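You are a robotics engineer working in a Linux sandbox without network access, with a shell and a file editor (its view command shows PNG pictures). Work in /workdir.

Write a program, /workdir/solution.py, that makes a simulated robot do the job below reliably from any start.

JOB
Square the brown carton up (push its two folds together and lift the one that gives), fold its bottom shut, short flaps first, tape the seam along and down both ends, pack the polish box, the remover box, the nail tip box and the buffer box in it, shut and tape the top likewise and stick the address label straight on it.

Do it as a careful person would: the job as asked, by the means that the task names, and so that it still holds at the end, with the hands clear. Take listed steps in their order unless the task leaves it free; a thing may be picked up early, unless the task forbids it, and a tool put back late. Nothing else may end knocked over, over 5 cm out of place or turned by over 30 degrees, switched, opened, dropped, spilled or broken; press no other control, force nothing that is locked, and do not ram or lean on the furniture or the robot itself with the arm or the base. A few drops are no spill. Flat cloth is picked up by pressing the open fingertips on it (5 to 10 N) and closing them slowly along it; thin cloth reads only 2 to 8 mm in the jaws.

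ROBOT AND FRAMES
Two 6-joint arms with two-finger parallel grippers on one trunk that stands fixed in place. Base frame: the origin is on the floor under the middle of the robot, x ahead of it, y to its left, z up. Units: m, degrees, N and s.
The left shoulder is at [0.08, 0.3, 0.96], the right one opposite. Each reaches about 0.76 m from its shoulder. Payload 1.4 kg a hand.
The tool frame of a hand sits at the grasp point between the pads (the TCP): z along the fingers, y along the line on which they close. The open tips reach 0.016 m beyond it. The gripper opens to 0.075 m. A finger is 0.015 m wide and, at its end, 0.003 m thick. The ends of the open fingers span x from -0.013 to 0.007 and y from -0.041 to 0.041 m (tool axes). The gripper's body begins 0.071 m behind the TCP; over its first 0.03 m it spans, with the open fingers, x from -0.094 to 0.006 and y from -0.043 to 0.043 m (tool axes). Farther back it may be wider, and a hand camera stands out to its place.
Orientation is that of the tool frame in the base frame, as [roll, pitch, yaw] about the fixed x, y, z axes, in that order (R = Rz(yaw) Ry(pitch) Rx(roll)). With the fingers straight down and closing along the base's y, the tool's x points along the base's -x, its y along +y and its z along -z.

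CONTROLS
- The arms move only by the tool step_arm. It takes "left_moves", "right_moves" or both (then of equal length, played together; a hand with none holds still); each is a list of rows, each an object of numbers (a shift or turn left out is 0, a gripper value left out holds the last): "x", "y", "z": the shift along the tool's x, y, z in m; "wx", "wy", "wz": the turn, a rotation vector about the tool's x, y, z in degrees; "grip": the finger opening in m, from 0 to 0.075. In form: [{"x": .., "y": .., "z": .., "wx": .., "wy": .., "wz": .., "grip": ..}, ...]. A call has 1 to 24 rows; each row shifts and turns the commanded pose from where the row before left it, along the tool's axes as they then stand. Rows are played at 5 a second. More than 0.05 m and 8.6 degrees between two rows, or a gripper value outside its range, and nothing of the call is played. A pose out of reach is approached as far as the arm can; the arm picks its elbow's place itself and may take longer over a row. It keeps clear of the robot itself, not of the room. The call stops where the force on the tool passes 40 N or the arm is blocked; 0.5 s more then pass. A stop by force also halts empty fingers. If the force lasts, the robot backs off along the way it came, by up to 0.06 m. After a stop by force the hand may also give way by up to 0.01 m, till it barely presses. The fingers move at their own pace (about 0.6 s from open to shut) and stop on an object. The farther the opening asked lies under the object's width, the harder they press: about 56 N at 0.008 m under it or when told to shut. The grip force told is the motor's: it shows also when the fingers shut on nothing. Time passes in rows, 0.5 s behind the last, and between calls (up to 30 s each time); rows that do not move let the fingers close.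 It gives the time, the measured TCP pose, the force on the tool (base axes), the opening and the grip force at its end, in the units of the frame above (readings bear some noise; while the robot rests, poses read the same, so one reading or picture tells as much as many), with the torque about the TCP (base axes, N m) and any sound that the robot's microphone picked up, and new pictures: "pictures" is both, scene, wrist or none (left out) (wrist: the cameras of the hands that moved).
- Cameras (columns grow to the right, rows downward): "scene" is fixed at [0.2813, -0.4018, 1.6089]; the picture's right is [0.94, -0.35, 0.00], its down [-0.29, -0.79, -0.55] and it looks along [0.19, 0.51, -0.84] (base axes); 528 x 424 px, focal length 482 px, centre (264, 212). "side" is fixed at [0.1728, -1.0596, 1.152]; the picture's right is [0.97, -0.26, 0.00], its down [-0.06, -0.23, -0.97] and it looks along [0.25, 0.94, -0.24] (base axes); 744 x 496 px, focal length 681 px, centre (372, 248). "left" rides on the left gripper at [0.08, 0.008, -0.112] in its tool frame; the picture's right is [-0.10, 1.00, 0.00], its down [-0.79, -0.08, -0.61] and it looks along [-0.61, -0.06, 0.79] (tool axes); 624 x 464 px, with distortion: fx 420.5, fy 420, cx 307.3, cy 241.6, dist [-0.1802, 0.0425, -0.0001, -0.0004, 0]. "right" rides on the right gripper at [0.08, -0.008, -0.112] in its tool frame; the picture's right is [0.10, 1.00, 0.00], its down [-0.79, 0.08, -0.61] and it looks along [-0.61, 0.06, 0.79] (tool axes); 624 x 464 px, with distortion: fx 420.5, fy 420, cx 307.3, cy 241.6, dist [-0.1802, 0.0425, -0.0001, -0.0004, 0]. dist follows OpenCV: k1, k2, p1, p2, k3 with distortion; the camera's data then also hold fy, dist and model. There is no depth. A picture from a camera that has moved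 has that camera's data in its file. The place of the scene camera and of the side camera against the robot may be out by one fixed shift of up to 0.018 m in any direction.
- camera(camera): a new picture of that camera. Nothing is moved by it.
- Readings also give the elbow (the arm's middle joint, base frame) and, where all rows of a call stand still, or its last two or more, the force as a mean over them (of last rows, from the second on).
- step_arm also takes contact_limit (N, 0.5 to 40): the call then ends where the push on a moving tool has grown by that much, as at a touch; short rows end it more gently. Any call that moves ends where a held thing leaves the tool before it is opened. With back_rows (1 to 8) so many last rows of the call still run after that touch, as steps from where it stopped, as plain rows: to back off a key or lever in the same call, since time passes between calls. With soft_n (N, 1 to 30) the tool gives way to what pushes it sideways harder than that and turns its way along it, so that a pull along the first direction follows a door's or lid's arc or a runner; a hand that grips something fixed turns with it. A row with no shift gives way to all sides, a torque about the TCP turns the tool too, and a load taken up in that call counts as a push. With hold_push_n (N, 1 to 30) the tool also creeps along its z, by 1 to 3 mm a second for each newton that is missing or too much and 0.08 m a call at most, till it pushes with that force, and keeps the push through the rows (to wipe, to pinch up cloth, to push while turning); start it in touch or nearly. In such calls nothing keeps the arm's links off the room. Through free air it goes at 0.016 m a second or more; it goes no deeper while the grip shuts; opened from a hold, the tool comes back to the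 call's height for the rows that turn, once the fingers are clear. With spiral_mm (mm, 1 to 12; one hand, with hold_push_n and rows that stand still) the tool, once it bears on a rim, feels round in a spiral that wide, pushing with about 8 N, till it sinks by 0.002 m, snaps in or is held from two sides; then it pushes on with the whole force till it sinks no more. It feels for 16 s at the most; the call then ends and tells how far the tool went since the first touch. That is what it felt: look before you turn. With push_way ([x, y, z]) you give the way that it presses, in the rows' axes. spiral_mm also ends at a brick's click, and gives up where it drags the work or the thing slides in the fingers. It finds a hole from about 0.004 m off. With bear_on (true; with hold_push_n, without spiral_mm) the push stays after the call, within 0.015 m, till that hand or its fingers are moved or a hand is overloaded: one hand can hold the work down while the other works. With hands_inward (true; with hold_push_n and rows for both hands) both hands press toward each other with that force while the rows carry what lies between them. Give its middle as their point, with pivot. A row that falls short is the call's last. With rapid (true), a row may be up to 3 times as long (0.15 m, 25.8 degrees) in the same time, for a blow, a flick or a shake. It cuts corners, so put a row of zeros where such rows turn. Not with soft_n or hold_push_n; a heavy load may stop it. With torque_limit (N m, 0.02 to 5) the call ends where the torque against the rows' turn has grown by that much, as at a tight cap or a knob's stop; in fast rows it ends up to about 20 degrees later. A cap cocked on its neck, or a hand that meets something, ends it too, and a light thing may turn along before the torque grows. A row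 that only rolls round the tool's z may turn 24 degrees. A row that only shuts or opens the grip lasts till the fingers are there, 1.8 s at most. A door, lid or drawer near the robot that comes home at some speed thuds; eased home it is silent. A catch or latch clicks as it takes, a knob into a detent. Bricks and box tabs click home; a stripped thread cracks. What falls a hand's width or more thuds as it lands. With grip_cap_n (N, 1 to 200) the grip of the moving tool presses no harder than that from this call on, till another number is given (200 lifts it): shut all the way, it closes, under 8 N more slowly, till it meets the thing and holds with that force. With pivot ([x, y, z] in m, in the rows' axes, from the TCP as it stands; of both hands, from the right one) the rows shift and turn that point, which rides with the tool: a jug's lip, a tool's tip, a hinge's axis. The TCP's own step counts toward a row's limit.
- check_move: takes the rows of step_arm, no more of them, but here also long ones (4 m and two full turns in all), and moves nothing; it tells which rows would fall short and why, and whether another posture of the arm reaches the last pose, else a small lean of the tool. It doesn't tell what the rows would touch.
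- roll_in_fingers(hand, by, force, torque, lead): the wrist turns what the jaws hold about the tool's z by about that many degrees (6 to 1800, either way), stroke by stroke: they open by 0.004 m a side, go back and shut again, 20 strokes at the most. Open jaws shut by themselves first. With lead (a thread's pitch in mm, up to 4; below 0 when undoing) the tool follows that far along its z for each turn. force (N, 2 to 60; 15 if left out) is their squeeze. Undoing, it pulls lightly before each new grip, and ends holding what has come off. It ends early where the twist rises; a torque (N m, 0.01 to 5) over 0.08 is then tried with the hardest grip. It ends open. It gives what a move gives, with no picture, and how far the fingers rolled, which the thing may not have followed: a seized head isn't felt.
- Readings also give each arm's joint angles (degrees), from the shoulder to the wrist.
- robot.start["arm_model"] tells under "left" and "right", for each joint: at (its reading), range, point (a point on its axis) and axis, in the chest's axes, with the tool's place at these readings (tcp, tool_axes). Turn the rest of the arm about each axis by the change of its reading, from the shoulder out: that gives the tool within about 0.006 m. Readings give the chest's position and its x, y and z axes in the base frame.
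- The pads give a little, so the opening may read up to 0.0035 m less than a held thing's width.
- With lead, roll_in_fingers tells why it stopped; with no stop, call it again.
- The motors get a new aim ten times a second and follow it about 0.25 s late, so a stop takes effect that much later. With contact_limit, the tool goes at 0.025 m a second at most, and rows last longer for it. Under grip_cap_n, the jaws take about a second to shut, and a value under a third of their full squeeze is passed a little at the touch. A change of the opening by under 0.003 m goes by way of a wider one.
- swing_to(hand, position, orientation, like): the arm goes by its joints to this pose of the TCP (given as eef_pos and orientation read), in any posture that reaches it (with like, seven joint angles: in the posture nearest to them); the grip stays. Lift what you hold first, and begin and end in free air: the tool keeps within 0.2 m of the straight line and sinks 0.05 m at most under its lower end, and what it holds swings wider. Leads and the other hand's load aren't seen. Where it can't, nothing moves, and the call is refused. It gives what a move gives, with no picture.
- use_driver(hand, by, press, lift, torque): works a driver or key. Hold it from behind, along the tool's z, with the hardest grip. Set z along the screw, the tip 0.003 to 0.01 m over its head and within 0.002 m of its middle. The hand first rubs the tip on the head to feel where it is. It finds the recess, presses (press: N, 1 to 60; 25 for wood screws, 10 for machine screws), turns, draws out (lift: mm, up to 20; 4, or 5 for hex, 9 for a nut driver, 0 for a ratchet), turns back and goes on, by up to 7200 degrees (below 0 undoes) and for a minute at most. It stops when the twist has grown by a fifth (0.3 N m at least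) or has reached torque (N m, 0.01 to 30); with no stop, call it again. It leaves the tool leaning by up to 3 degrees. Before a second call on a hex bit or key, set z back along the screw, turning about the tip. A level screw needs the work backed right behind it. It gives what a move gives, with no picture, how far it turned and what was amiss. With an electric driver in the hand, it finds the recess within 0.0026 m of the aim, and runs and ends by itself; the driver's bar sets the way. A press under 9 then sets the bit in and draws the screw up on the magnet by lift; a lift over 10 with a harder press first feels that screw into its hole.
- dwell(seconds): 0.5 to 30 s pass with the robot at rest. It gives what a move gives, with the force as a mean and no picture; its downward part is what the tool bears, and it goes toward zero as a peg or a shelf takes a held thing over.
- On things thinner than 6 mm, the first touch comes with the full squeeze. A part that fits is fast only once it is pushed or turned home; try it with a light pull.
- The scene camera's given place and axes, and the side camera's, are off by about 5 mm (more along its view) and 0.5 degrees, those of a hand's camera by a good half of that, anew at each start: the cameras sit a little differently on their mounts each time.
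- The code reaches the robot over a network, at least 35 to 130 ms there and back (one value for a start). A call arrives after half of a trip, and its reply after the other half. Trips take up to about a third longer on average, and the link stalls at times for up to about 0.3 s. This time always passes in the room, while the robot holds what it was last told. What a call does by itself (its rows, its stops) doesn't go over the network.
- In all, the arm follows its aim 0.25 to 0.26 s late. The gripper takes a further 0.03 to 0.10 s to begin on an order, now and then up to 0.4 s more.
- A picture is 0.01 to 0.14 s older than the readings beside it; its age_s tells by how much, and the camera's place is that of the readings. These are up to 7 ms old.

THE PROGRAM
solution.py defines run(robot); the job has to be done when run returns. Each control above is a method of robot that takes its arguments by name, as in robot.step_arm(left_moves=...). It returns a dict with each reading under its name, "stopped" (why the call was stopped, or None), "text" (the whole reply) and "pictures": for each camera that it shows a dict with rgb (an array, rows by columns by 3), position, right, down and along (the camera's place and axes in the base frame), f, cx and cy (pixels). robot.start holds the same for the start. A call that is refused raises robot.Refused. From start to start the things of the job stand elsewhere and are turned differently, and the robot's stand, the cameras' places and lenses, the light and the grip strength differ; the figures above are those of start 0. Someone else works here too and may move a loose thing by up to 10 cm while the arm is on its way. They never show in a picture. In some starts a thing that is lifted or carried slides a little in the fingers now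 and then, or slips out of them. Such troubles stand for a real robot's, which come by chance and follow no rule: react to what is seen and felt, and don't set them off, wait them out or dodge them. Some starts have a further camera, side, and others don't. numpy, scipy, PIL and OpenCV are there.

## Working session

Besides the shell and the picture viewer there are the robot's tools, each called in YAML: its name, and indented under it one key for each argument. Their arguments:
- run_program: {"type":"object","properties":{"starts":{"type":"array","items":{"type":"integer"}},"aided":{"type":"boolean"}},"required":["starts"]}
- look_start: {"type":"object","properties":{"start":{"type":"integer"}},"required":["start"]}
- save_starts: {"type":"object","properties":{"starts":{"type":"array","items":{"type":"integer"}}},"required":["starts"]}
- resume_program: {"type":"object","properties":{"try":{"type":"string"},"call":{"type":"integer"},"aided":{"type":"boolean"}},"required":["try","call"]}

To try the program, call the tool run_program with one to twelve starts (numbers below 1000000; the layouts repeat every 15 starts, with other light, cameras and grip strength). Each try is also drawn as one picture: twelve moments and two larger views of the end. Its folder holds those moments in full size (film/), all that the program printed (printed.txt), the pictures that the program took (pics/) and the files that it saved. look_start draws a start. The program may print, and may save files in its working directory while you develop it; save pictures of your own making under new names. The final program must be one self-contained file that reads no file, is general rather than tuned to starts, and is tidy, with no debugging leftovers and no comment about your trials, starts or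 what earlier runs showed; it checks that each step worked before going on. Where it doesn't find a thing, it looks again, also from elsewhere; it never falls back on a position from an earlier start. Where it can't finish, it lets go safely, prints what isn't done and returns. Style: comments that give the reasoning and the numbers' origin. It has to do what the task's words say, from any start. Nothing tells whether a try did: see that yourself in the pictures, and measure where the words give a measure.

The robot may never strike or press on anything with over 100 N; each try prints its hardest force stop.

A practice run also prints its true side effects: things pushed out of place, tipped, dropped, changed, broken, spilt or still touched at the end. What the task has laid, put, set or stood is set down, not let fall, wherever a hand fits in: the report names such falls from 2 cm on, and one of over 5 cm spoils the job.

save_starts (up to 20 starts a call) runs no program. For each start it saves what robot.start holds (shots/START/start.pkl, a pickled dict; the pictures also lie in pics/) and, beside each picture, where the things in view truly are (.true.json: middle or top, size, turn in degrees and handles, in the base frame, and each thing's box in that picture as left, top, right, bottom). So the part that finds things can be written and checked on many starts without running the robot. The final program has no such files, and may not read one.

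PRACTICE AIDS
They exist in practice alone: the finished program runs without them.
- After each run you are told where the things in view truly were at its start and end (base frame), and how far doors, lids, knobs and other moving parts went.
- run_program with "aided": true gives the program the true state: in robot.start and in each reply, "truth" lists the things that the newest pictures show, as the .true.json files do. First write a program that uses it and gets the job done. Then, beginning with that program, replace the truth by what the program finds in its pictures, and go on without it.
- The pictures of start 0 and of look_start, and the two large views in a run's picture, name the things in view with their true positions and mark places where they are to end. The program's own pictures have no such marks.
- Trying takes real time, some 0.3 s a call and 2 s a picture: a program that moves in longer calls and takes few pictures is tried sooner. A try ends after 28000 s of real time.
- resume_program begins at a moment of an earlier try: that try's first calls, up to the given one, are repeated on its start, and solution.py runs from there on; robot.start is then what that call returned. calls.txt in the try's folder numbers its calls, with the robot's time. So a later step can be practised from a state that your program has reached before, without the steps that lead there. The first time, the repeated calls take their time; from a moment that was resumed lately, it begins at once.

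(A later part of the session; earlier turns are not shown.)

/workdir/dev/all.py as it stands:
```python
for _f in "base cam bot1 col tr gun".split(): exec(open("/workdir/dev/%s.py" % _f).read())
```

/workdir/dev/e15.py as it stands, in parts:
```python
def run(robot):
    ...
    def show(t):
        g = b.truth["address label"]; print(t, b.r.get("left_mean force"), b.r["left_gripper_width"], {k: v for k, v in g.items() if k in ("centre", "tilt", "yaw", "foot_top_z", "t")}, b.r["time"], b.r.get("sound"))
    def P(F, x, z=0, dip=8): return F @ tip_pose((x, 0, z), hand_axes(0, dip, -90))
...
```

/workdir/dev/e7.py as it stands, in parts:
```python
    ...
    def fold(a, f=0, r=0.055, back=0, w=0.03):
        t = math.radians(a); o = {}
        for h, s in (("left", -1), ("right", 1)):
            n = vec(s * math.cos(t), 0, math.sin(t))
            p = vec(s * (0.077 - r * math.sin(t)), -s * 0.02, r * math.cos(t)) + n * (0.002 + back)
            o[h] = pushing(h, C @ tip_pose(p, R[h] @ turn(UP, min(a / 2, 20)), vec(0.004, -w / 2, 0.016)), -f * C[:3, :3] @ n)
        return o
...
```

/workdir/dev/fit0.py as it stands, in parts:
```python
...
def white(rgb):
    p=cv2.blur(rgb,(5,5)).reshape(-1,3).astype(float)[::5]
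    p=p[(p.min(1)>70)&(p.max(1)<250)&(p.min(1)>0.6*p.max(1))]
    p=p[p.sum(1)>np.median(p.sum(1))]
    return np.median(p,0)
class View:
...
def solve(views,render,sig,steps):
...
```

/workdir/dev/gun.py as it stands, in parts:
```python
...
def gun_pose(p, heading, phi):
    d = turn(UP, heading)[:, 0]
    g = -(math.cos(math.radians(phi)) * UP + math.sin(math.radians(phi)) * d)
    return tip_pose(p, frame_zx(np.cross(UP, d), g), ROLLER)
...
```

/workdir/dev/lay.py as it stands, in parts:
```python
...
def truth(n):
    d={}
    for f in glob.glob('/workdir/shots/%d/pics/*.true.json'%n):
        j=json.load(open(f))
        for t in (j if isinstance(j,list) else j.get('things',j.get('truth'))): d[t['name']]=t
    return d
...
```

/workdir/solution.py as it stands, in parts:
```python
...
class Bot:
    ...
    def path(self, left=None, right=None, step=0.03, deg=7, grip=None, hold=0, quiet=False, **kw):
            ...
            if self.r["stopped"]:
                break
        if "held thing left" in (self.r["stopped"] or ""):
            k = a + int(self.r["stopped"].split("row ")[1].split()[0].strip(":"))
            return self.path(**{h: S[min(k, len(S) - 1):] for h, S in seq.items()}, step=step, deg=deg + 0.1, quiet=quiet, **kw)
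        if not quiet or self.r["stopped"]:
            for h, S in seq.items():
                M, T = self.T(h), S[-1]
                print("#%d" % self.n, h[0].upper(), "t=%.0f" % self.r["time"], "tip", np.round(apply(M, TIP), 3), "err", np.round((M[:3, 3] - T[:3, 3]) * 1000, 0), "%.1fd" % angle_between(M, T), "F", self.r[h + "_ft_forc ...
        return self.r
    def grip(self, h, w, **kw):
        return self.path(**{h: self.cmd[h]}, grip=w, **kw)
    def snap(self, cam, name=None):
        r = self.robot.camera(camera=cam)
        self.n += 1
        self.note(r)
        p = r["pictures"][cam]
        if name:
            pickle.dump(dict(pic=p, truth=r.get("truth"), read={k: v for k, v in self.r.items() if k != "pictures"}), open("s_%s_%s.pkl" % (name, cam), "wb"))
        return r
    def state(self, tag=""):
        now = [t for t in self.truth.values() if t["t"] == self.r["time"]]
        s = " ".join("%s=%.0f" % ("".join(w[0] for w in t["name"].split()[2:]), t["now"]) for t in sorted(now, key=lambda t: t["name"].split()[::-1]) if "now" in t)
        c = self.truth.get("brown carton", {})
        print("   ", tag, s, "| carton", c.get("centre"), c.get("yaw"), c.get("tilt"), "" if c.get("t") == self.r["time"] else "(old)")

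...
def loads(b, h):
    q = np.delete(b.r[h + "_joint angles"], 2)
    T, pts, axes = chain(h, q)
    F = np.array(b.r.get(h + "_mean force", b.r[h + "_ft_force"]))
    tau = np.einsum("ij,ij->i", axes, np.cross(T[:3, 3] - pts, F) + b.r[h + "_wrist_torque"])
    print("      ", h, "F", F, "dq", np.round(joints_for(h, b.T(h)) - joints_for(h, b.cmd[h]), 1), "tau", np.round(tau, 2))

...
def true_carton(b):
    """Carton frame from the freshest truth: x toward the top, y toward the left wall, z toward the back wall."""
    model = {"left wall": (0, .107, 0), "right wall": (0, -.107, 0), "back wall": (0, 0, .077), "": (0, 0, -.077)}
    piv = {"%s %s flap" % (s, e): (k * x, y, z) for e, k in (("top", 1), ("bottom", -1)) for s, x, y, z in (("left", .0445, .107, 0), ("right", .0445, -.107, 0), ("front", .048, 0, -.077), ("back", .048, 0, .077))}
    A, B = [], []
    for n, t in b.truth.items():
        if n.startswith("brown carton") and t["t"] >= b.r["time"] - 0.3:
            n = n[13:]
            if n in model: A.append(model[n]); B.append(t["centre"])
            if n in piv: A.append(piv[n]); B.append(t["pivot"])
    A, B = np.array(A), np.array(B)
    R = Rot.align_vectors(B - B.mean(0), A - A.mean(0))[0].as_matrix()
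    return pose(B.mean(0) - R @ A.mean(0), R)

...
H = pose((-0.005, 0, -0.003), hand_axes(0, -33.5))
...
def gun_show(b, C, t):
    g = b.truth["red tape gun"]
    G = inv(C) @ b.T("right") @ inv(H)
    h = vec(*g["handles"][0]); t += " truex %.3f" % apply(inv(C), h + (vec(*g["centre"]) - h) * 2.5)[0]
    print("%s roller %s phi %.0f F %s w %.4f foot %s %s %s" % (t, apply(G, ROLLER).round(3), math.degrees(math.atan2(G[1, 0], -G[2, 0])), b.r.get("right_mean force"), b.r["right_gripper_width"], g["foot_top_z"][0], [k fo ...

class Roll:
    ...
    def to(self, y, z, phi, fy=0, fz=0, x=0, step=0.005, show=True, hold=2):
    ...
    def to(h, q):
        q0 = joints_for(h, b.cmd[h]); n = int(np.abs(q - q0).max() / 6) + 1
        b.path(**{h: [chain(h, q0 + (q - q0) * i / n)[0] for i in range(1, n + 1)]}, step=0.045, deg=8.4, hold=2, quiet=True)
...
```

View /workdir/v/a.png

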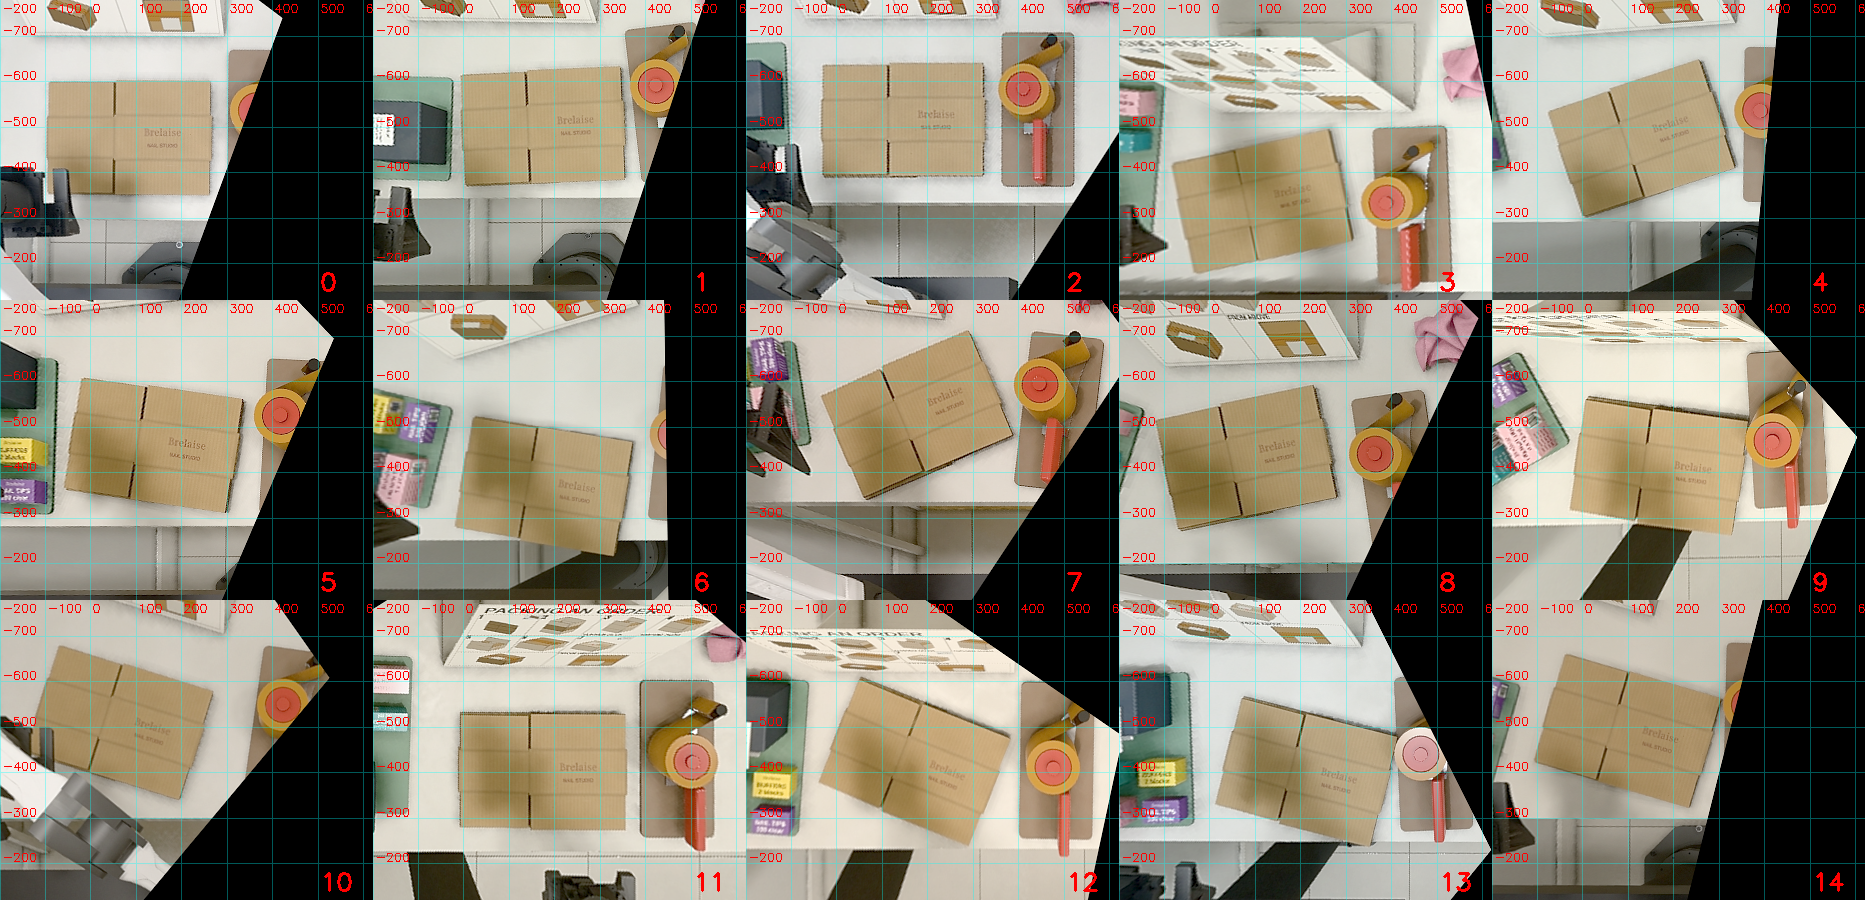

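```bash
cd /workdir
mkdir -p src; cat > src/a_geometry.py <<'E'
import math

import cv2
import numpy as np
from scipy.spatial.transform import Rotation

# ---------------------------------------------------------------------------------------------
# Geometry. Lengths are in m, angles in degrees, forces in N; a pose is a 4 x 4 matrix.
# ---------------------------------------------------------------------------------------------

X, Y, UP = np.eye(3)
TABLE = 0.74  # height of the table top


def vec(*values):
    return np.array(values, float)


def unit(v):
    return np.asarray(v, float) / np.linalg.norm(v)


def sin(angle):
    return math.sin(math.radians(angle))


def cos(angle):
    return math.cos(math.radians(angle))


def atan(y, x):
    return math.degrees(math.atan2(y, x))


def wrap(angle, period=360.0):
    return (angle + period / 2) % period - period / 2


def turn(axis, angle):
    """Rotation matrix about a unit axis."""
    x, y, z = axis
    cross = np.array([[0, -z, y], [z, 0, -x], [-y, x, 0]])
    return np.eye(3) + sin(angle) * cross + (1 - cos(angle)) * cross @ cross


def pose(place=(0, 0, 0), axes=None):
    T = np.eye(4)
    T[:3, 3] = place
    if axes is not None:
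        T[:3, :3] = axes
    return T


def level(x, y, yaw, z=TABLE):
    """Pose of something that stands level at height z."""
    return pose((x, y, z), turn(UP, yaw))


def yaw_of(T):
    return atan(T[1, 0], T[0, 0])


def inv(T):
    return pose(-T[:3, :3].T @ T[:3, 3], T[:3, :3].T)


def apply(T, points):
    return np.asarray(points, float) @ T[:3, :3].T + T[:3, 3]


def shifted(T, shift):
    return pose(T[:3, 3] + shift, T[:3, :3])


def twist(A, B):
    """Rotation vector that takes pose A to pose B, in A's axes."""
    return Rotation.from_matrix(A[:3, :3].T @ B[:3, :3]).as_rotvec(degrees=True)


def spin(rotation_vector):
    return Rotation.from_rotvec(rotation_vector, degrees=True).as_matrix()


def distance(A, B):
    return float(np.linalg.norm(A[:3, 3] - B[:3, 3]))


def blend(A, B, share):
    return pose(A[:3, 3] + share * (B[:3, 3] - A[:3, 3]), A[:3, :3] @ spin(share * twist(A, B)))


def cuboid(x0, x1, y0, y1, z0, z1):
    """The eight corners of a block; corners 4, 2 and 1 lie along its edges from corner 0."""
    return np.array([(x, y, z) for x in (x0, x1) for y in (y0, y1) for z in (z0, z1)], float)


def drum(x, y, radius, z0, z1):
    """Points round both rims of an upright cylinder."""
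    return np.array([(x + radius * cos(a), y + radius * sin(a), z)
                     for a in range(0, 360, 20) for z in (z0, z1)])


def balls_of(points, radius=0.0):
    return np.column_stack([points, np.full(len(points), radius)])


class Blocks:
    """A set of cuboids that balls (x, y, z, radius) can be measured against all at once."""

    def __init__(self, cuboids):
        corners = np.array(cuboids)
        edges = corners[:, (4, 2, 1)] - corners[:, :1]
        self.middle = corners.mean(axis=1, keepdims=True)
        self.half = np.linalg.norm(edges, axis=2)[:, None] / 2
        self.axes = edges.transpose(0, 2, 1) / (2 * self.half)

    def gap(self, balls):
        out = np.abs((balls[:, :3] - self.middle) @ self.axes) - self.half
        return float((np.linalg.norm(np.maximum(out, 0), axis=2)
                      + np.minimum(out.max(axis=2), 0) - balls[:, 3]).min())


def apart(A, B):
    """Least gap between two sets of balls."""
    a, b = A[:, :3], B[:, :3]
    squared = (a * a).sum(axis=1)[:, None] + (b * b).sum(axis=1) - 2 * a @ b.T
    return float((np.sqrt(np.abs(squared)) - A[:, 3:] - B[:, 3]).min())


def search(cost, *ranges):
    """The cheapest parameters within ranges of (preferred, low, high).

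    Random trials close in on the best so far; straying from the preferred values costs a little.
    """
    wish, low, high = np.array(ranges, float).T
    span = np.maximum(high - low, 1e-9)
    chance = np.random.default_rng(0)
    best, least = wish, cost(*wish)
    for width in np.geomspace(0.6, 0.02, 90 * len(wish) if least > 1e-6 else 0):
        step = chance.normal(size=len(wish)) * (chance.random(len(wish)) < 0.7)
        trial = np.clip(best + width * span * step, low, high)
        price = cost(*trial) + 0.5 * (((trial - wish) / span) ** 2).sum()
        if price < least:
            best, least = trial, price
    return best


# ---------------------------------------------------------------------------------------------
# The arms. Link lengths and joint ranges are those of robot.start["arm_model"].
# ---------------------------------------------------------------------------------------------

SIDE = {"left": 1.0, "right": -1.0}
SHOULDER = {hand: vec(0.06, 0.3 * s, 0.96) for hand, s in SIDE.items()}  # on the first joint's axis
UPPER_ARM, FOREARM, WRIST_LINK, FOREARM_KINK = 0.264, 0.2523, 0.074, 13.75
WRIST = vec(-0.044, 0.0, -0.1662)  # where the last two axes meet, in the tool frame
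TIP = vec(0.0, 0.0, 0.016)
LOWEST = vec(-148, -88, 20, -88, 2, -118)  # the elbow is kept short of straight
HIGHEST = vec(173, 118, 175, 88, 178, 118)
STIFFNESS = vec(330, 330, 330, 14.3, 14.3, 11.5)  # N m per radian that a joint lags its aim
PARKED = vec(-10, -10, 85, 70, 90, 0)  # joints that put the hand high up beside the work

# Cross-sections of a finger from tip to carriage: tool z, tool x of its sloping edge, thickness.
# Its other edge is straight, at tool x = 0.007.
FINGER = ((0.016, -0.008, 0.003), (-0.018, -0.036, 0.007), (-0.04, -0.057, 0.015),
          (-0.065, -0.094, 0.021), (-0.082, -0.094, 0.021))
FINGER_POINTS = np.array([(x, y, z) for z, edge, thick in FINGER
                          for x in (0.007, edge / 2, edge) for y in (0, thick)])
GRIPPER_BODY = cuboid(-0.094, 0.006, -0.043, 0.043, -0.101, -0.068)
# Balls round the gripper's motor, the camera's stalk and the camera.
HAND_BALLS = np.array([(-0.044, 0, -0.115, 0.034), (-0.044, 0, -0.14, 0.033), (-0.044, 0, -0.166, 0.035),
                       (0.01, 0, -0.13, 0.007), (0.035, 0, -0.129, 0.007), (0.06, 0, -0.127, 0.007),
                       (0.093, 0, -0.125, 0.018)])
# The robot's own platform and the pole behind it.
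STAND = [cuboid(-0.2, 0.167, -0.48, 0.48, 0.81, 0.872), cuboid(-0.1, 0.0, -0.05, 0.05, 0.8, 2.0)]


def hand_axes(heading, dip, roll=0.0):
    """Tool axes with the fingers along a heading, dip below level; unrolled, the camera is below."""
    return turn(UP, heading) @ turn(Y, 90 + dip) @ turn(UP, roll)


def tip_pose(place, axes, point=TIP):
    """Tool pose that puts a point of the tool, by default the fingertips, at a place."""
    return pose(np.asarray(place, float) - axes @ point, axes)


def joints_for(hand, T):
    """Joint angles for a tool pose. Beyond reach the elbow angle goes on falling, 1 degree a mm."""
    s = SIDE[hand]
    wrist = apply(T, WRIST) - SHOULDER[hand]
    azimuth = atan(wrist[1], wrist[0])
    x, _, z = T[:3, :3].T @ turn(UP, azimuth)  # the tool's axes in the arm's upright plane
    dip, side = atan(-z[2], z[0]), atan(z[1], math.hypot(z[0], z[2]))
    out = math.hypot(wrist[0], wrist[1]) - 0.02 - WRIST_LINK * cos(dip)
    up = wrist[2] + WRIST_LINK * sin(dip)
    stretch = math.hypot(out, up)
    c = max(-1.0, min(1.0, (stretch ** 2 - UPPER_ARM ** 2 - FOREARM ** 2) / (2 * UPPER_ARM * FOREARM)))
    bend = math.degrees(math.acos(c))
    shoulder = atan(out, up) - atan(FOREARM * sin(bend), UPPER_ARM + FOREARM * c)
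    elbow = bend + FOREARM_KINK
    roll = atan(x[1] / max(cos(side), 1e-6), -sin(dip) * x[0] - cos(dip) * x[2])
    return vec(-s * azimuth, shoulder, elbow - 1000 * max(0.0, stretch - UPPER_ARM - FOREARM),
               wrap(dip + 90 - shoulder - elbow), 90 + s * side, -s * roll)


def chain(hand, q):
    """The tool pose for joint angles, with a point on each joint's axis and its direction."""
    s = SIDE[hand]
    T, points, axes = pose(SHOULDER[hand]), [], []
    for shift, axis, angle in (((0, 0, 0), -s * UP, q[0]), ((0.02, 0, 0), Y, q[1]),
                               ((0, 0, UPPER_ARM), Y, q[2] - FOREARM_KINK),
                               ((0, 0, FOREARM), Y, q[3] + FOREARM_KINK),
                               ((0, 0, WRIST_LINK), -s * X, q[4] - 90), ((0, 0, 0), -s * UP, q[5])):
        T = T @ pose(shift, turn(axis, angle))
        points.append(T[:3, 3])
        axes.append(T[:3, :3] @ axis)
    return T @ pose(-WRIST), np.array(points), np.array(axes)


def give(hand, q, force, point):
    """Degrees by which each soft joint lags its aim while a point of the tool exerts a force."""
    T, points, axes = chain(hand, q)
    return np.degrees((axes * np.cross(apply(T, point) - points, force)).sum(axis=1) / STIFFNESS)


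def hand_parts(T, opening):
    """The two fingers and the gripper's body, each as points whose hull it is."""
    fingers = [(FINGER_POINTS + Y * opening / 2) * (1, s, 1) for s in (1, -1)]
    return [apply(T, part) for part in fingers + [GRIPPER_BODY]]


def arm_balls(hand, q):
    """Balls round all that lies behind the gripper's body, up to the shoulder."""
    T, p, axes = chain(hand, q)
    wrist_motor = p[4] - 0.06 * np.cross(axes[3], (p[4] - p[3]) / WRIST_LINK)
    links = [a + share * (b - a) for a, b in ((p[1], p[2]), (p[2], p[3])) for share in (0.2, 0.4, 0.6, 0.8)]
    return np.vstack([np.column_stack([apply(T, HAND_BALLS[:, :3]), HAND_BALLS[:, 3]]),
                      balls_of([wrist_motor, p[3]], 0.041), balls_of(links, 0.036), balls_of([p[2]], 0.05)])
E
cat > /tmp/t.py <<'E'
exec(open('/workdir/dev/all.py').read()); j0=joints_for
exec(open('/workdir/src/a_geometry.py').read())
import time
for n in range(0,20,3):
    st=pickle.load(open('shots/%d/start.pkl'%n,'rb')); print(st['chest position'],end=' ')
T=tip_pose((.4,0,.9),hand_axes(30,40,20)); print(j0('right',T),joints_for('right',T))
GUNP=np.vstack([cuboid(-.06,.06,-.011,.011,-.017,.017),drum(.142,.029,.052,-.029,.029),drum(.235,-.032,.012,-.029,.029)[::3],[(x,y,-.029) for x,y in((.06,-.015),(.1,-.022),(.15,-.03),(.2,-.04))]])
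def bod(h,T,w,extra=None):
    q=joints_for(h,T); m=min((q-LOWEST).min(),(HIGHEST-q).min())
    return np.vstack([balls_of(np.vstack(hand_parts(T,w)+([] if extra is None else [extra]))),arm_balls(h,np.clip(q,LOWEST,HIGHEST))]),m
B=Blocks(STAND)
for seam in (0,1):
  for xc,yc in ((.42,-.02),(.46,-.12),(.27,-.08),(.35,-.13)):
    for rim in (.912,.84):
        def ev(yaw,al,hx,hy,hd,dip,roll,phi):
            C=level(xc,yc,yaw,rim); H=pose((-.005,0,-.003),hand_axes(0,al))
            TL=C@tip_pose((hx,hy,.004),hand_axes(hd,dip,roll)); L,ml=bod('left',TL,0)
            box=Blocks([apply(C,cuboid(-.08,.08,-.11,.11,-.17,0))])
            g=min(B.gap(L),box.gap(L[60:]));mr=99
            for y,z,f in ((.14,-.06,phi),(.12,-.06,phi),(.12,0,phi),(.085,.014,phi)):
                G=C@gun_pose((0,y,z),-90,f); R,m=bod('right',G@H,.022,apply(G,GUNP)); mr=min(mr,m); g=min(g,apart(L,R))
            return g,ml,mr
        def cost(*p):
            g,ml,mr=ev(*p); return max(0,1-g/.06)**2*4+max(0,1-ml/12)**2+max(0,1-mr/15)**2
        t0=time.time()
        p=search(cost,(-10,-50,30),(-45,-70,-30),(0,0,0) if seam else (-.03,-.06,.06),(0,-.06,.06),(-40,-130,30),(30,0,60),(0,-80,80),(8,-15,14))
        print(seam,xc,yc,rim,p.round(2),np.round(ev(*p),3),'%.1fs'%(time.time()-t0))
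E
python3 /tmp/t.py
```

```text
[-0.0001, 0.0002, 0.9599] [0.0, 0.0001, 0.96] [0.0, -0.0, 0.9601] [-0.0001, 0.0, 0.9599] [-0.0, 0.0001, 0.9601] [-0.0001, 0.0001, 0.9601] [0.0001, 0.0, 0.96] [ 42.7103   9.501  123.513   -2.3126  99.7033  28.2493] [ 42.7103   9.501  123.513   -2.3126  99.7033  28.2493]
0 0.42 -0.02 0.912 [ 21.3  -46.28  -0.06   0.01 -34.37  13.63  67.48  11.98] [ 0.056 33.666 15.614] 1.2s
0 0.42 -0.02 0.84 [  25.05  -46.13    0.06    0.01 -130.     21.39  -32.16    8.45] [ 0.051 19.422 38.726] 1.2s
0 0.46 -0.12 0.912 [  30.    -46.52    0.06    0.02 -130.     18.84  -41.67   13.83] [ 0.051 21.24  24.271] 1.2s
0 0.46 -0.12 0.84 [-13.18 -43.5   -0.05  -0.    -4.76  24.06   8.04   8.93] [ 0.059 49.341 17.169] 1.2s
0 0.27 -0.08 0.912 [  18.99  -44.85    0.06   -0.02 -130.     34.29  -12.58   13.43] [ 0.054 36.189 19.412] 1.2s
0 0.27 -0.08 0.84 [  24.76  -50.59    0.06   -0.02 -130.     36.97  -15.36    8.84] [ 0.054 41.14  40.435] 1.2s
0 0.35 -0.13 0.912 [  21.7   -43.62    0.06    0.   -130.     26.49  -23.92    7.3 ] [ 0.052 28.389 18.528] 1.2s
0 0.35 -0.13 0.84 [-19.34 -30.    -0.06   0.03 -53.98  16.11  32.41  13.4 ] [ 0.042 18.574 15.16 ] 1.2s
1 0.42 -0.02 0.912 [  18.24  -46.25    0.      0.01 -130.     22.68  -18.94   13.73] [ 0.012 20.686 17.731] 1.2s
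1 0.42 -0.02 0.84 [  30.    -46.75    0.     -0.   -130.     21.47  -22.67    6.37] [ 0.014 22.956 39.908] 1.2s
1 0.46 -0.12 0.912 [  30.    -49.34    0.      0.01 -126.53   33.45  -40.04   10.08] [ 0.015 36.691 29.182] 1.2s
1 0.46 -0.12 0.84 [  29.83  -42.85    0.     -0.   -130.     22.17  -20.64    7.77] [ 0.014 28.479 36.597] 1.2s
1 0.27 -0.08 0.912 [  30.    -51.94    0.     -0.02 -130.     40.17  -30.93    6.58] [ 0.021 50.87  25.863] 1.2s
1 0.27 -0.08 0.84 [  30.    -45.28    0.     -0.06 -130.     41.94  -31.77   11.47] [ 0.02  52.797 37.736] 1.2s
1 0.35 -0.13 0.912 [  30.    -65.46    0.     -0.01 -130.     28.89  -32.67   -3.37] [ 0.018 39.707 47.335] 1.2s
1 0.35 -0.13 0.84 [-22.12 -30.     0.    -0.02 -17.78  23.39   0.64  13.35] [ 0.032 48.979 13.88 ] 1.2s
```

```bash
cd /workdir
sed -n '/^def run/,$p' runs/010_start0/solution.py; cat runs/010_start0/printed.txt | tail -12 | cut -c1-150
cat > /tmp/t.py <<'E'
__name__='x'
exec(open('/workdir/dev/fit0.py').read())
Hs=np.zeros((100,360))
for n in range(20):
    st=pickle.load(open('shots/%d/start.pkl'%n,'rb'))
    for c,p in st['pictures'].items():
        v=View(p); g=cv2.morphologyEx(v.V,cv2.MORPH_GRADIENT,np.ones((3,3))); m=(v.V>.2)&(g<.08)
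        Hs+=np.histogram2d(v.S[m],(v.H[m]+60)%360,(100,360),((0,1),(0,360)))[0]
def plot(Hs):
    im=cv2.resize(cv2.applyColorMap(np.uint8(np.clip(np.log1p(Hs)*28,0,255)),cv2.COLORMAP_TURBO),None,fx=4,fy=3,interpolation=0)
    for h in range(-60,300,20): cv2.putText(im,str(h),((h+60)*4,12),0,.4,(255,255,255),1); im[::4,(h+60)*4]=255
    for s in range(10,100,10): cv2.putText(im,str(s),(0,s*3),0,.4,(255,255,255),1); im[s*3,::6]=255
    return im
a=plot(Hs); Hs*=0
for f in sorted(glob.glob('runs/040_start0/pics/*.png'))[-4:]+sorted(glob.glob('runs/039_start0/pics/*.png'))[-3:]:
    p=json.load(open(f[:-3]+'json')); p['rgb']=cv2.imread(f)[...,::-1].copy(); v=View(p); m=v.V>.2
    Hs+=np.histogram2d(v.S[m],(v.H[m]+60)%360,(100,360),((0,1),(0,360)))[0]
b=plot(Hs); im=cv2.imread(sorted(glob.glob('runs/040_start0/pics/*left.png'))[-1]); b[:,640:1040]=cv2.resize(im,(400,300))
im=cv2.imread(sorted(glob.glob('runs/039_start0/pics/*side.png'))[-1]); b[:,1040:]=im[130:430,230:630]
cv2.imwrite('v/a.png',np.vstack([a,b]))
E
python3 /tmp/t.py
```

```text
def run(robot):
    b = Bot(robot)
    C = pose((0.478, 0.012, TABLE), turn(UP, 0))   # x: tube axis, y: length
    X = vec(1, 0, 0)
    def L(y, z, lean, f=0, d=0): return pushing("left", C @ tip_pose((0, y, z), turn(X, -lean) @ hand_axes(0, 84)), C[:3, :3] @ vec(0, -f, -d))
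    def R(y, z, lean, f=0): return pushing("right", C @ tip_pose((0, y, z), turn(X, lean) @ hand_axes(0, 84 - 100 * z)), C[:3, :3] @ vec(0, f, 0))
    b.cmd = dict(left=pushing("left", tip_pose((0.474, 0.116, 0.74), turn(X, -28) @ hand_axes(0, 84)), vec(0, -26, -2)), right=pushing("right", tip_pose((0.474, -0.248, 0.754), turn(X, -3) @ hand_axes(0, 84)), vec(0, 26, 0)))
    def sh(a): return -0.12 * min(1, 1 - math.cos(math.radians(a)))
    def ff(a): return min(26, 0.25 / (0.09 * math.sin(math.radians(min(a, 90)))))
    def arc(a, s, r=0.15): return R(s - 0.111 - r * math.cos(math.radians(a)), r * math.sin(math.radians(a)) - 0.006, -a * 0.15, ff(a))
    A = (9, 12, 16, 22, 30, 40, 50, 60, 70, 80)
    b.path(right=[arc(a, sh(a)) for a in A], left=[L(0.106 + sh(a), 0.001, 28, ff(a), 1) for a in A], step=0.012); b.state()
    for top in (90, 105, 120, 130):
        b.path(right=[arc(a, -0.12) for a in np.linspace(top - 30, top, 4)], left=L(0.106 - 0.12, 0.001, min(62, top - 60), 2), step=0.012, hold=3, quiet=True); b.state("at %d" % top); print(b.r["right_mean force"], b.r["left_mean force"])
        if top == 120: b.snap("side")
        b.path(right=[arc(a, -0.12) for a in np.linspace(top, top - 45, 5)], step=0.012, quiet=True); b.state("released")
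    b.snap("side")
    for i in range(2):
        b.r = robot.dwell(seconds=10); b.note(b.r); b.state("dwell")
#2 L t=32 tip [0.481 0.069 0.74 ] err [ 2. 73. -2.] 15.3d F [1.1, 2.7, 2.9] w 0.0000 stopped in row 8 (left hand): the force on the tool passed its li
#2 R t=32 tip [ 0.48  -0.27   0.864] err [  1. -61. -18.] 4.5d F [0.1, 0.6, 0.3] w 0.0000 stopped in row 8 (left hand): the force on the tool passed i
    at 90 fbf=0 lbf=0 rbf=0 ftf=0 ltf=0 bw=178 lw=2 rw=2 | carton [0.478, -0.034, 0.742] -91.0 0 
Traceback (most recent call last):
  File "solution.py", line 233, in run
    b.path(right=[arc(a, -0.12) for a in np.linspace(top - 30, top, 4)], left=L(0.106 - 0.12, 0.001, min(62, top - 60), 2), step=0.012, hold=3, quiet=
                                                                                                                                                      
KeyError: 'right_mean force'
```

View /workdir/v/a.png

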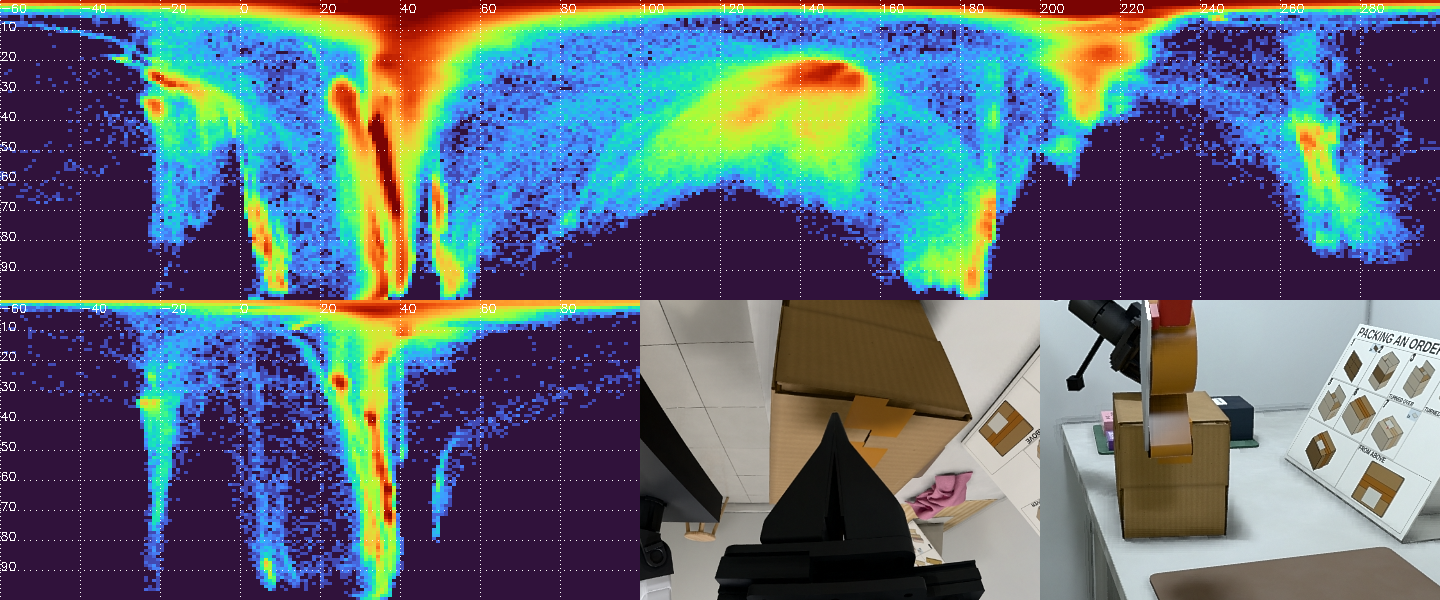

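```bash
cd /workdir; cat > src/b_arms.py <<'E'


def pushing(hand, T, force, point=TIP):
    """The aim beyond T with which the soft arm, held up at T, exerts a force there."""
    q = np.clip(joints_for(hand, T), LOWEST, HIGHEST)
    return chain(hand, q + give(hand, q, force, point))[0]


class Trouble(Exception):
    """A step did not work."""


class Arms:
    """Moves the hands. A stance is a dict of true tool poses by hand; a hand left out holds still."""

    def __init__(self, robot):
        self.robot, self.reply = robot, robot.start
        self.offset = {hand: np.zeros(6) for hand in SIDE}  # true less read joint angles
        self.aim = {hand: self.read(hand) for hand in SIDE}  # rows count from the last aim
        self.load = {}  # by hand: points round what it holds, their weight and where that acts

    def read(self, hand):
        axes = Rotation.from_euler("xyz", self.reply[hand + "_orientation"], degrees=True)
        return pose(self.reply[hand + "_eef_pos"], axes.as_matrix())

    def joints(self, hand):
        return joints_for(hand, self.read(hand)) + self.offset[hand]

    def at(self, hand):
        return chain(hand, self.joints(hand))[0]

    def tip(self, hand, frame):
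        return apply(inv(frame) @ self.at(hand), TIP)

    def opening(self, hand):
        return self.reply[hand + "_gripper_width"]

    def order(self, hand, T):
        """The aim, as the robot reads poses, that brings the tool truly to T or as near as it can.

        An aim beyond reach would be cut short unseen, and later rows would count from elsewhere.
        """
        q = np.clip(joints_for(hand, T), LOWEST, HIGHEST)
        if hand in self.load:
            _, weight, middle = self.load[hand]
            q = q + give(hand, q, weight * UP, middle)
        return chain(hand, np.clip(q - self.offset[hand], LOWEST + 2, HIGHEST - 2))[0]

    def move(self, *stances, speed=0.06, rest=0, grip=None):
        """Go straight from stance to stance, set the openings in grip and rest for some rows."""
        last = {hand: self.aim[hand] for stance in (*stances, grip or {}) for hand in stance}
        aims = []
        for stance in stances:
            goal = {**last, **{hand: self.order(hand, T) for hand, T in stance.items()}}
            aims += self.between(last, goal, speed)
            last = goal
        aims += [last] * rest
        while aims:
            aims = self.between({hand: self.aim[hand] for hand in last}, aims[0], 0.25) + aims[1:]
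            aims = aims[self.play(aims[:24], grip or {}):]

    @staticmethod
    def between(start, goal, speed):
        """One aim a row, at five rows a second and within a row's limits."""
        shift, angle = min(speed / 5, 0.049), min(2 + 30 * speed, 8.5)
        count = max(math.ceil(max(distance(start[hand], T) / shift,
                                  np.linalg.norm(twist(start[hand], T)) / angle, 1) - 1e-6)
                    for hand, T in goal.items())
        return [{hand: blend(start[hand], T, i / count) for hand, T in goal.items()}
                for i in range(1, count + 1)]

    def play(self, aims, grip):
        """Play one call's worth of aims; gives how many of them are done with."""
        moves = {}
        for hand in aims[0]:
            rows = []
            for aim in aims:
                step = [*(inv(self.aim[hand]) @ aim[hand])[:3, 3], *twist(self.aim[hand], aim[hand])]
                rows.append({key: round(float(value), 6)
                             for key, value in zip(("x", "y", "z", "wx", "wy", "wz"), step)})
                self.aim[hand] = aim[hand]
            if hand in grip:
                rows[0]["grip"] = float(grip[hand])
            moves[hand + "_moves"] = rows
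        self.reply = self.robot.step_arm(**moves)
        why = self.reply["stopped"]
        if not why:
            return len(aims)
        for hand in aims[0]:
            self.aim[hand] = self.read(hand)  # a stop resets the aim
        row = re.search(r"row (\d+)", why)
        if "held thing left" in why and row:
            return int(row.group(1))  # a flap that slides off a finger; real loads are checked later
        raise Trouble(why)

    def shut(self, hand, force=200):
        """Shut the fingers with at most that force; gives the opening they come to."""
        self.reply = self.robot.step_arm(grip_cap_n=force, **{hand + "_moves": [{"grip": 0.0}] * 4})
        return self.opening(hand)
E
sed -i 's/^import math$/import math\nimport re/; s/^from scipy.spatial.transform import Rotation/from scipy.optimize import least_squares\nfrom scipy.spatial.transform import Rotation/' src/a_geometry.py
cat > src/c_vision.py <<'E'


# ---------------------------------------------------------------------------------------------
# Seeing. Things are told by colour and placed by fitting a model's outline to that colour.
# ---------------------------------------------------------------------------------------------

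# Hue, its half range, and the saturations between which a pixel comes to count, once white is white.
COLOURS = {"pink": (-12, 21, 0.1, 0.22), "red": (4, 13, 0.25, 0.55), "yellow": (54, 9, 0.35, 0.55),
           "green": (134, 28, 0.08, 0.2), "teal": (181, 15, 0.3, 0.55), "purple": (270, 26, 0.12, 0.34),
           "card": (36, 10, 0.14, 0.34), "tape": (33, 7, 0.45, 0.6)}
GAZE = unit((-0.5, 0.0, 0.87))  # a hand camera's clearest line of sight, just past the fingertips
EYE = vec(0.08, 0.0, -0.112)


def ramp(value, start, end):
    return np.clip((value - start) / (end - start), 0, 1)


def white_in(rgb):
    """The colour of the bright, nearly grey pixels: table and walls."""
    pixels = cv2.blur(rgb, (5, 5)).reshape(-1, 3)[::5].astype(float)
    pale = pixels[(pixels.max(axis=1) < 250) & (pixels.min(axis=1) > 0.6 * pixels.max(axis=1))]
    return np.median(pale[pale.sum(axis=1) >= np.percentile(pale.sum(axis=1), 70)], axis=0)


class View:
    """An undistorted picture, its camera's pose T, and which of its pixels the robot leaves clear."""

    def __init__(self, picture, T, white):
        self.T = T
        self.focal = vec(picture["f"], picture.get("fy", picture["f"]))
        self.centre = vec(picture["cx"], picture["cy"])
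        lens = np.vstack([np.column_stack([np.diag(self.focal), self.centre]), UP])
        self.rgb = cv2.undistort(np.asarray(picture["rgb"]), lens, vec(*picture.get("dist", [0] * 5)))
        even = cv2.GaussianBlur(np.float32(self.rgb / white), (0, 0), 0.8)
        self.hue, self.saturation, self.value = cv2.split(cv2.cvtColor(even, cv2.COLOR_RGB2HSV))
        self.clear = np.ones_like(self.value)

    def pixels(self, points):
        local = apply(inv(self.T), points)
        return local[..., :2] / np.maximum(local[..., 2:], 0.005) * self.focal + self.centre

    def sample(self, image, points):
        """The image's values at a grid of points; 0 outside the picture."""
        return cv2.remap(image, np.float32(self.pixels(points)), None, cv2.INTER_LINEAR)

    def draw(self, parts, corner=(0, 0), zoom=1.0, size=None):
        """The silhouette of convex parts, in the whole picture or in a zoomed window on it."""
        canvas = np.zeros(size[::-1] if size else self.value.shape, np.uint8)
        for part in parts:
            outline = np.int32(np.round((self.pixels(part) - corner) * zoom * 16))
            cv2.fillConvexPoly(canvas, cv2.convexHull(outline), 1, cv2.LINE_8, 4)
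        return np.float32(canvas)

    def hide(self, parts, margin):
        """Leave out the pixels that show these parts, or anything within a margin of them."""
        rim = drum(0, 0, 1, 0, 0)[::4] @ self.T[:3, :3].T
        self.clear *= 1 - self.draw([(part[:, None] + room * rim).reshape(-1, 3)
                                     for part, room in zip(parts, np.broadcast_to(margin, len(parts)))
                                     if apply(inv(self.T), part)[:, 2].max() > 0.02])

    def colour(self, name):
        """For each pixel, how much it has a colour, and how much it counts."""
        if name == "white":  # the label, whose print is closed over
            paper = ramp(self.value, 0.45, 0.7) * ramp(self.saturation, 0.24, 0.16)
            return self.filled(paper), self.clear
        hue, spread, faint, full = COLOURS[name]
        has = (ramp(np.abs(wrap(self.hue - hue)), spread + 2, spread - 2)
               * ramp(self.saturation, faint, full) * (self.value > 0.1))
        if name not in ("card", "tape"):
            return (has if name == "red" else self.filled(has)), self.clear
        # Shaded card grows yellower as it grows richer; tape and the gun's board stay redder.
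        cardlike = ramp(self.hue - 16 * self.saturation, 22.5, 25)
        if name == "tape":
            return has * (1 - cardlike), self.clear
        taped = has * (1 - cardlike) * (self.saturation > 0.55)
        return has * cardlike, self.clear * (self.value > 0.1) * (1 - taped)

    @staticmethod
    def filled(has):
        """The same patches without the holes that print leaves in them."""
        solid = cv2.morphologyEx(np.uint8(has > 0.5), cv2.MORPH_CLOSE, np.ones((5, 5)))
        outlines = cv2.findContours(solid, cv2.RETR_EXTERNAL, cv2.CHAIN_APPROX_SIMPLE)[0]
        return np.maximum(has, cv2.erode(cv2.drawContours(solid, outlines, -1, 1, -1), np.ones((3, 3))))


def locate(views, colour, size, near, reach, yaws):
    """The level rectangle of a size that best shows a colour within reach of a point, or None."""
    colours = [view.colour(colour) for view in views]
    cell = max(min(size) / 12, reach / 70)
    steps = np.arange(-reach - max(size), reach + max(size), cell)
    grid = np.stack([*np.meshgrid(steps, steps), np.zeros((len(steps),) * 2)], axis=2)
    best, most = None, 0.25  # what is seen to match must outweigh what doesn't by this share
    for yaw in yaws:
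        points = apply(level(near[0], near[1], yaw, near[2]), grid)
        votes = sum(view.sample((2 * has - 1) * counts, points) for view, (has, counts) in zip(views, colours))
        voters = sum(view.sample(counts, points) for view, (_, counts) in zip(views, colours))
        score = cv2.blur(votes / np.maximum(voters, 1), (round(size[0] / cell), round(size[1] / cell)))
        score = cv2.GaussianBlur(score, (0, 0), 1) * (np.linalg.norm(grid, axis=2) < reach)
        if score.max() > most:
            x, y, z = points.reshape(-1, 3)[score.argmax()]
            best, most = level(x, y, yaw, z), score.max()
    return best


class Window:
    """The part of a view round a model, scaled so that the model is about 220 pixels across."""

    def __init__(self, view, colour, parts):
        pixels = np.clip(view.pixels(np.vstack(parts)), 0, view.value.shape[::-1])
        extent = np.ptp(pixels, axis=0)
        self.view, self.zoom = view, min(220 / max(extent.max(), 1), 3.0)
        self.corner = pixels.min(axis=0) - 50 / self.zoom
        self.size = tuple(int(n) // 12 * 12 for n in extent * self.zoom + 110)
        cut = self.zoom * np.column_stack([np.eye(2), -self.corner])
        self.has, self.counts = (cv2.warpAffine(image, cut, self.size) for image in view.colour(colour))

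    def draw(self, parts):
        return self.view.draw(parts, self.corner, self.zoom, self.size)

    def misfit(self, parts, blur):
        """The blurred difference, weighted so that 30 pixels of outline are one measurement."""
        shrink = blur // 2
        small = cv2.resize(self.counts * (self.draw(parts) - self.has), None,
                           fx=1 / shrink, fy=1 / shrink, interpolation=cv2.INTER_AREA)
        return cv2.GaussianBlur(small, (0, 0), blur / shrink).ravel() * shrink / math.sqrt(4 * blur)


class Fit:
    """The values for which model(values), a list of convex parts, best covers a colour.

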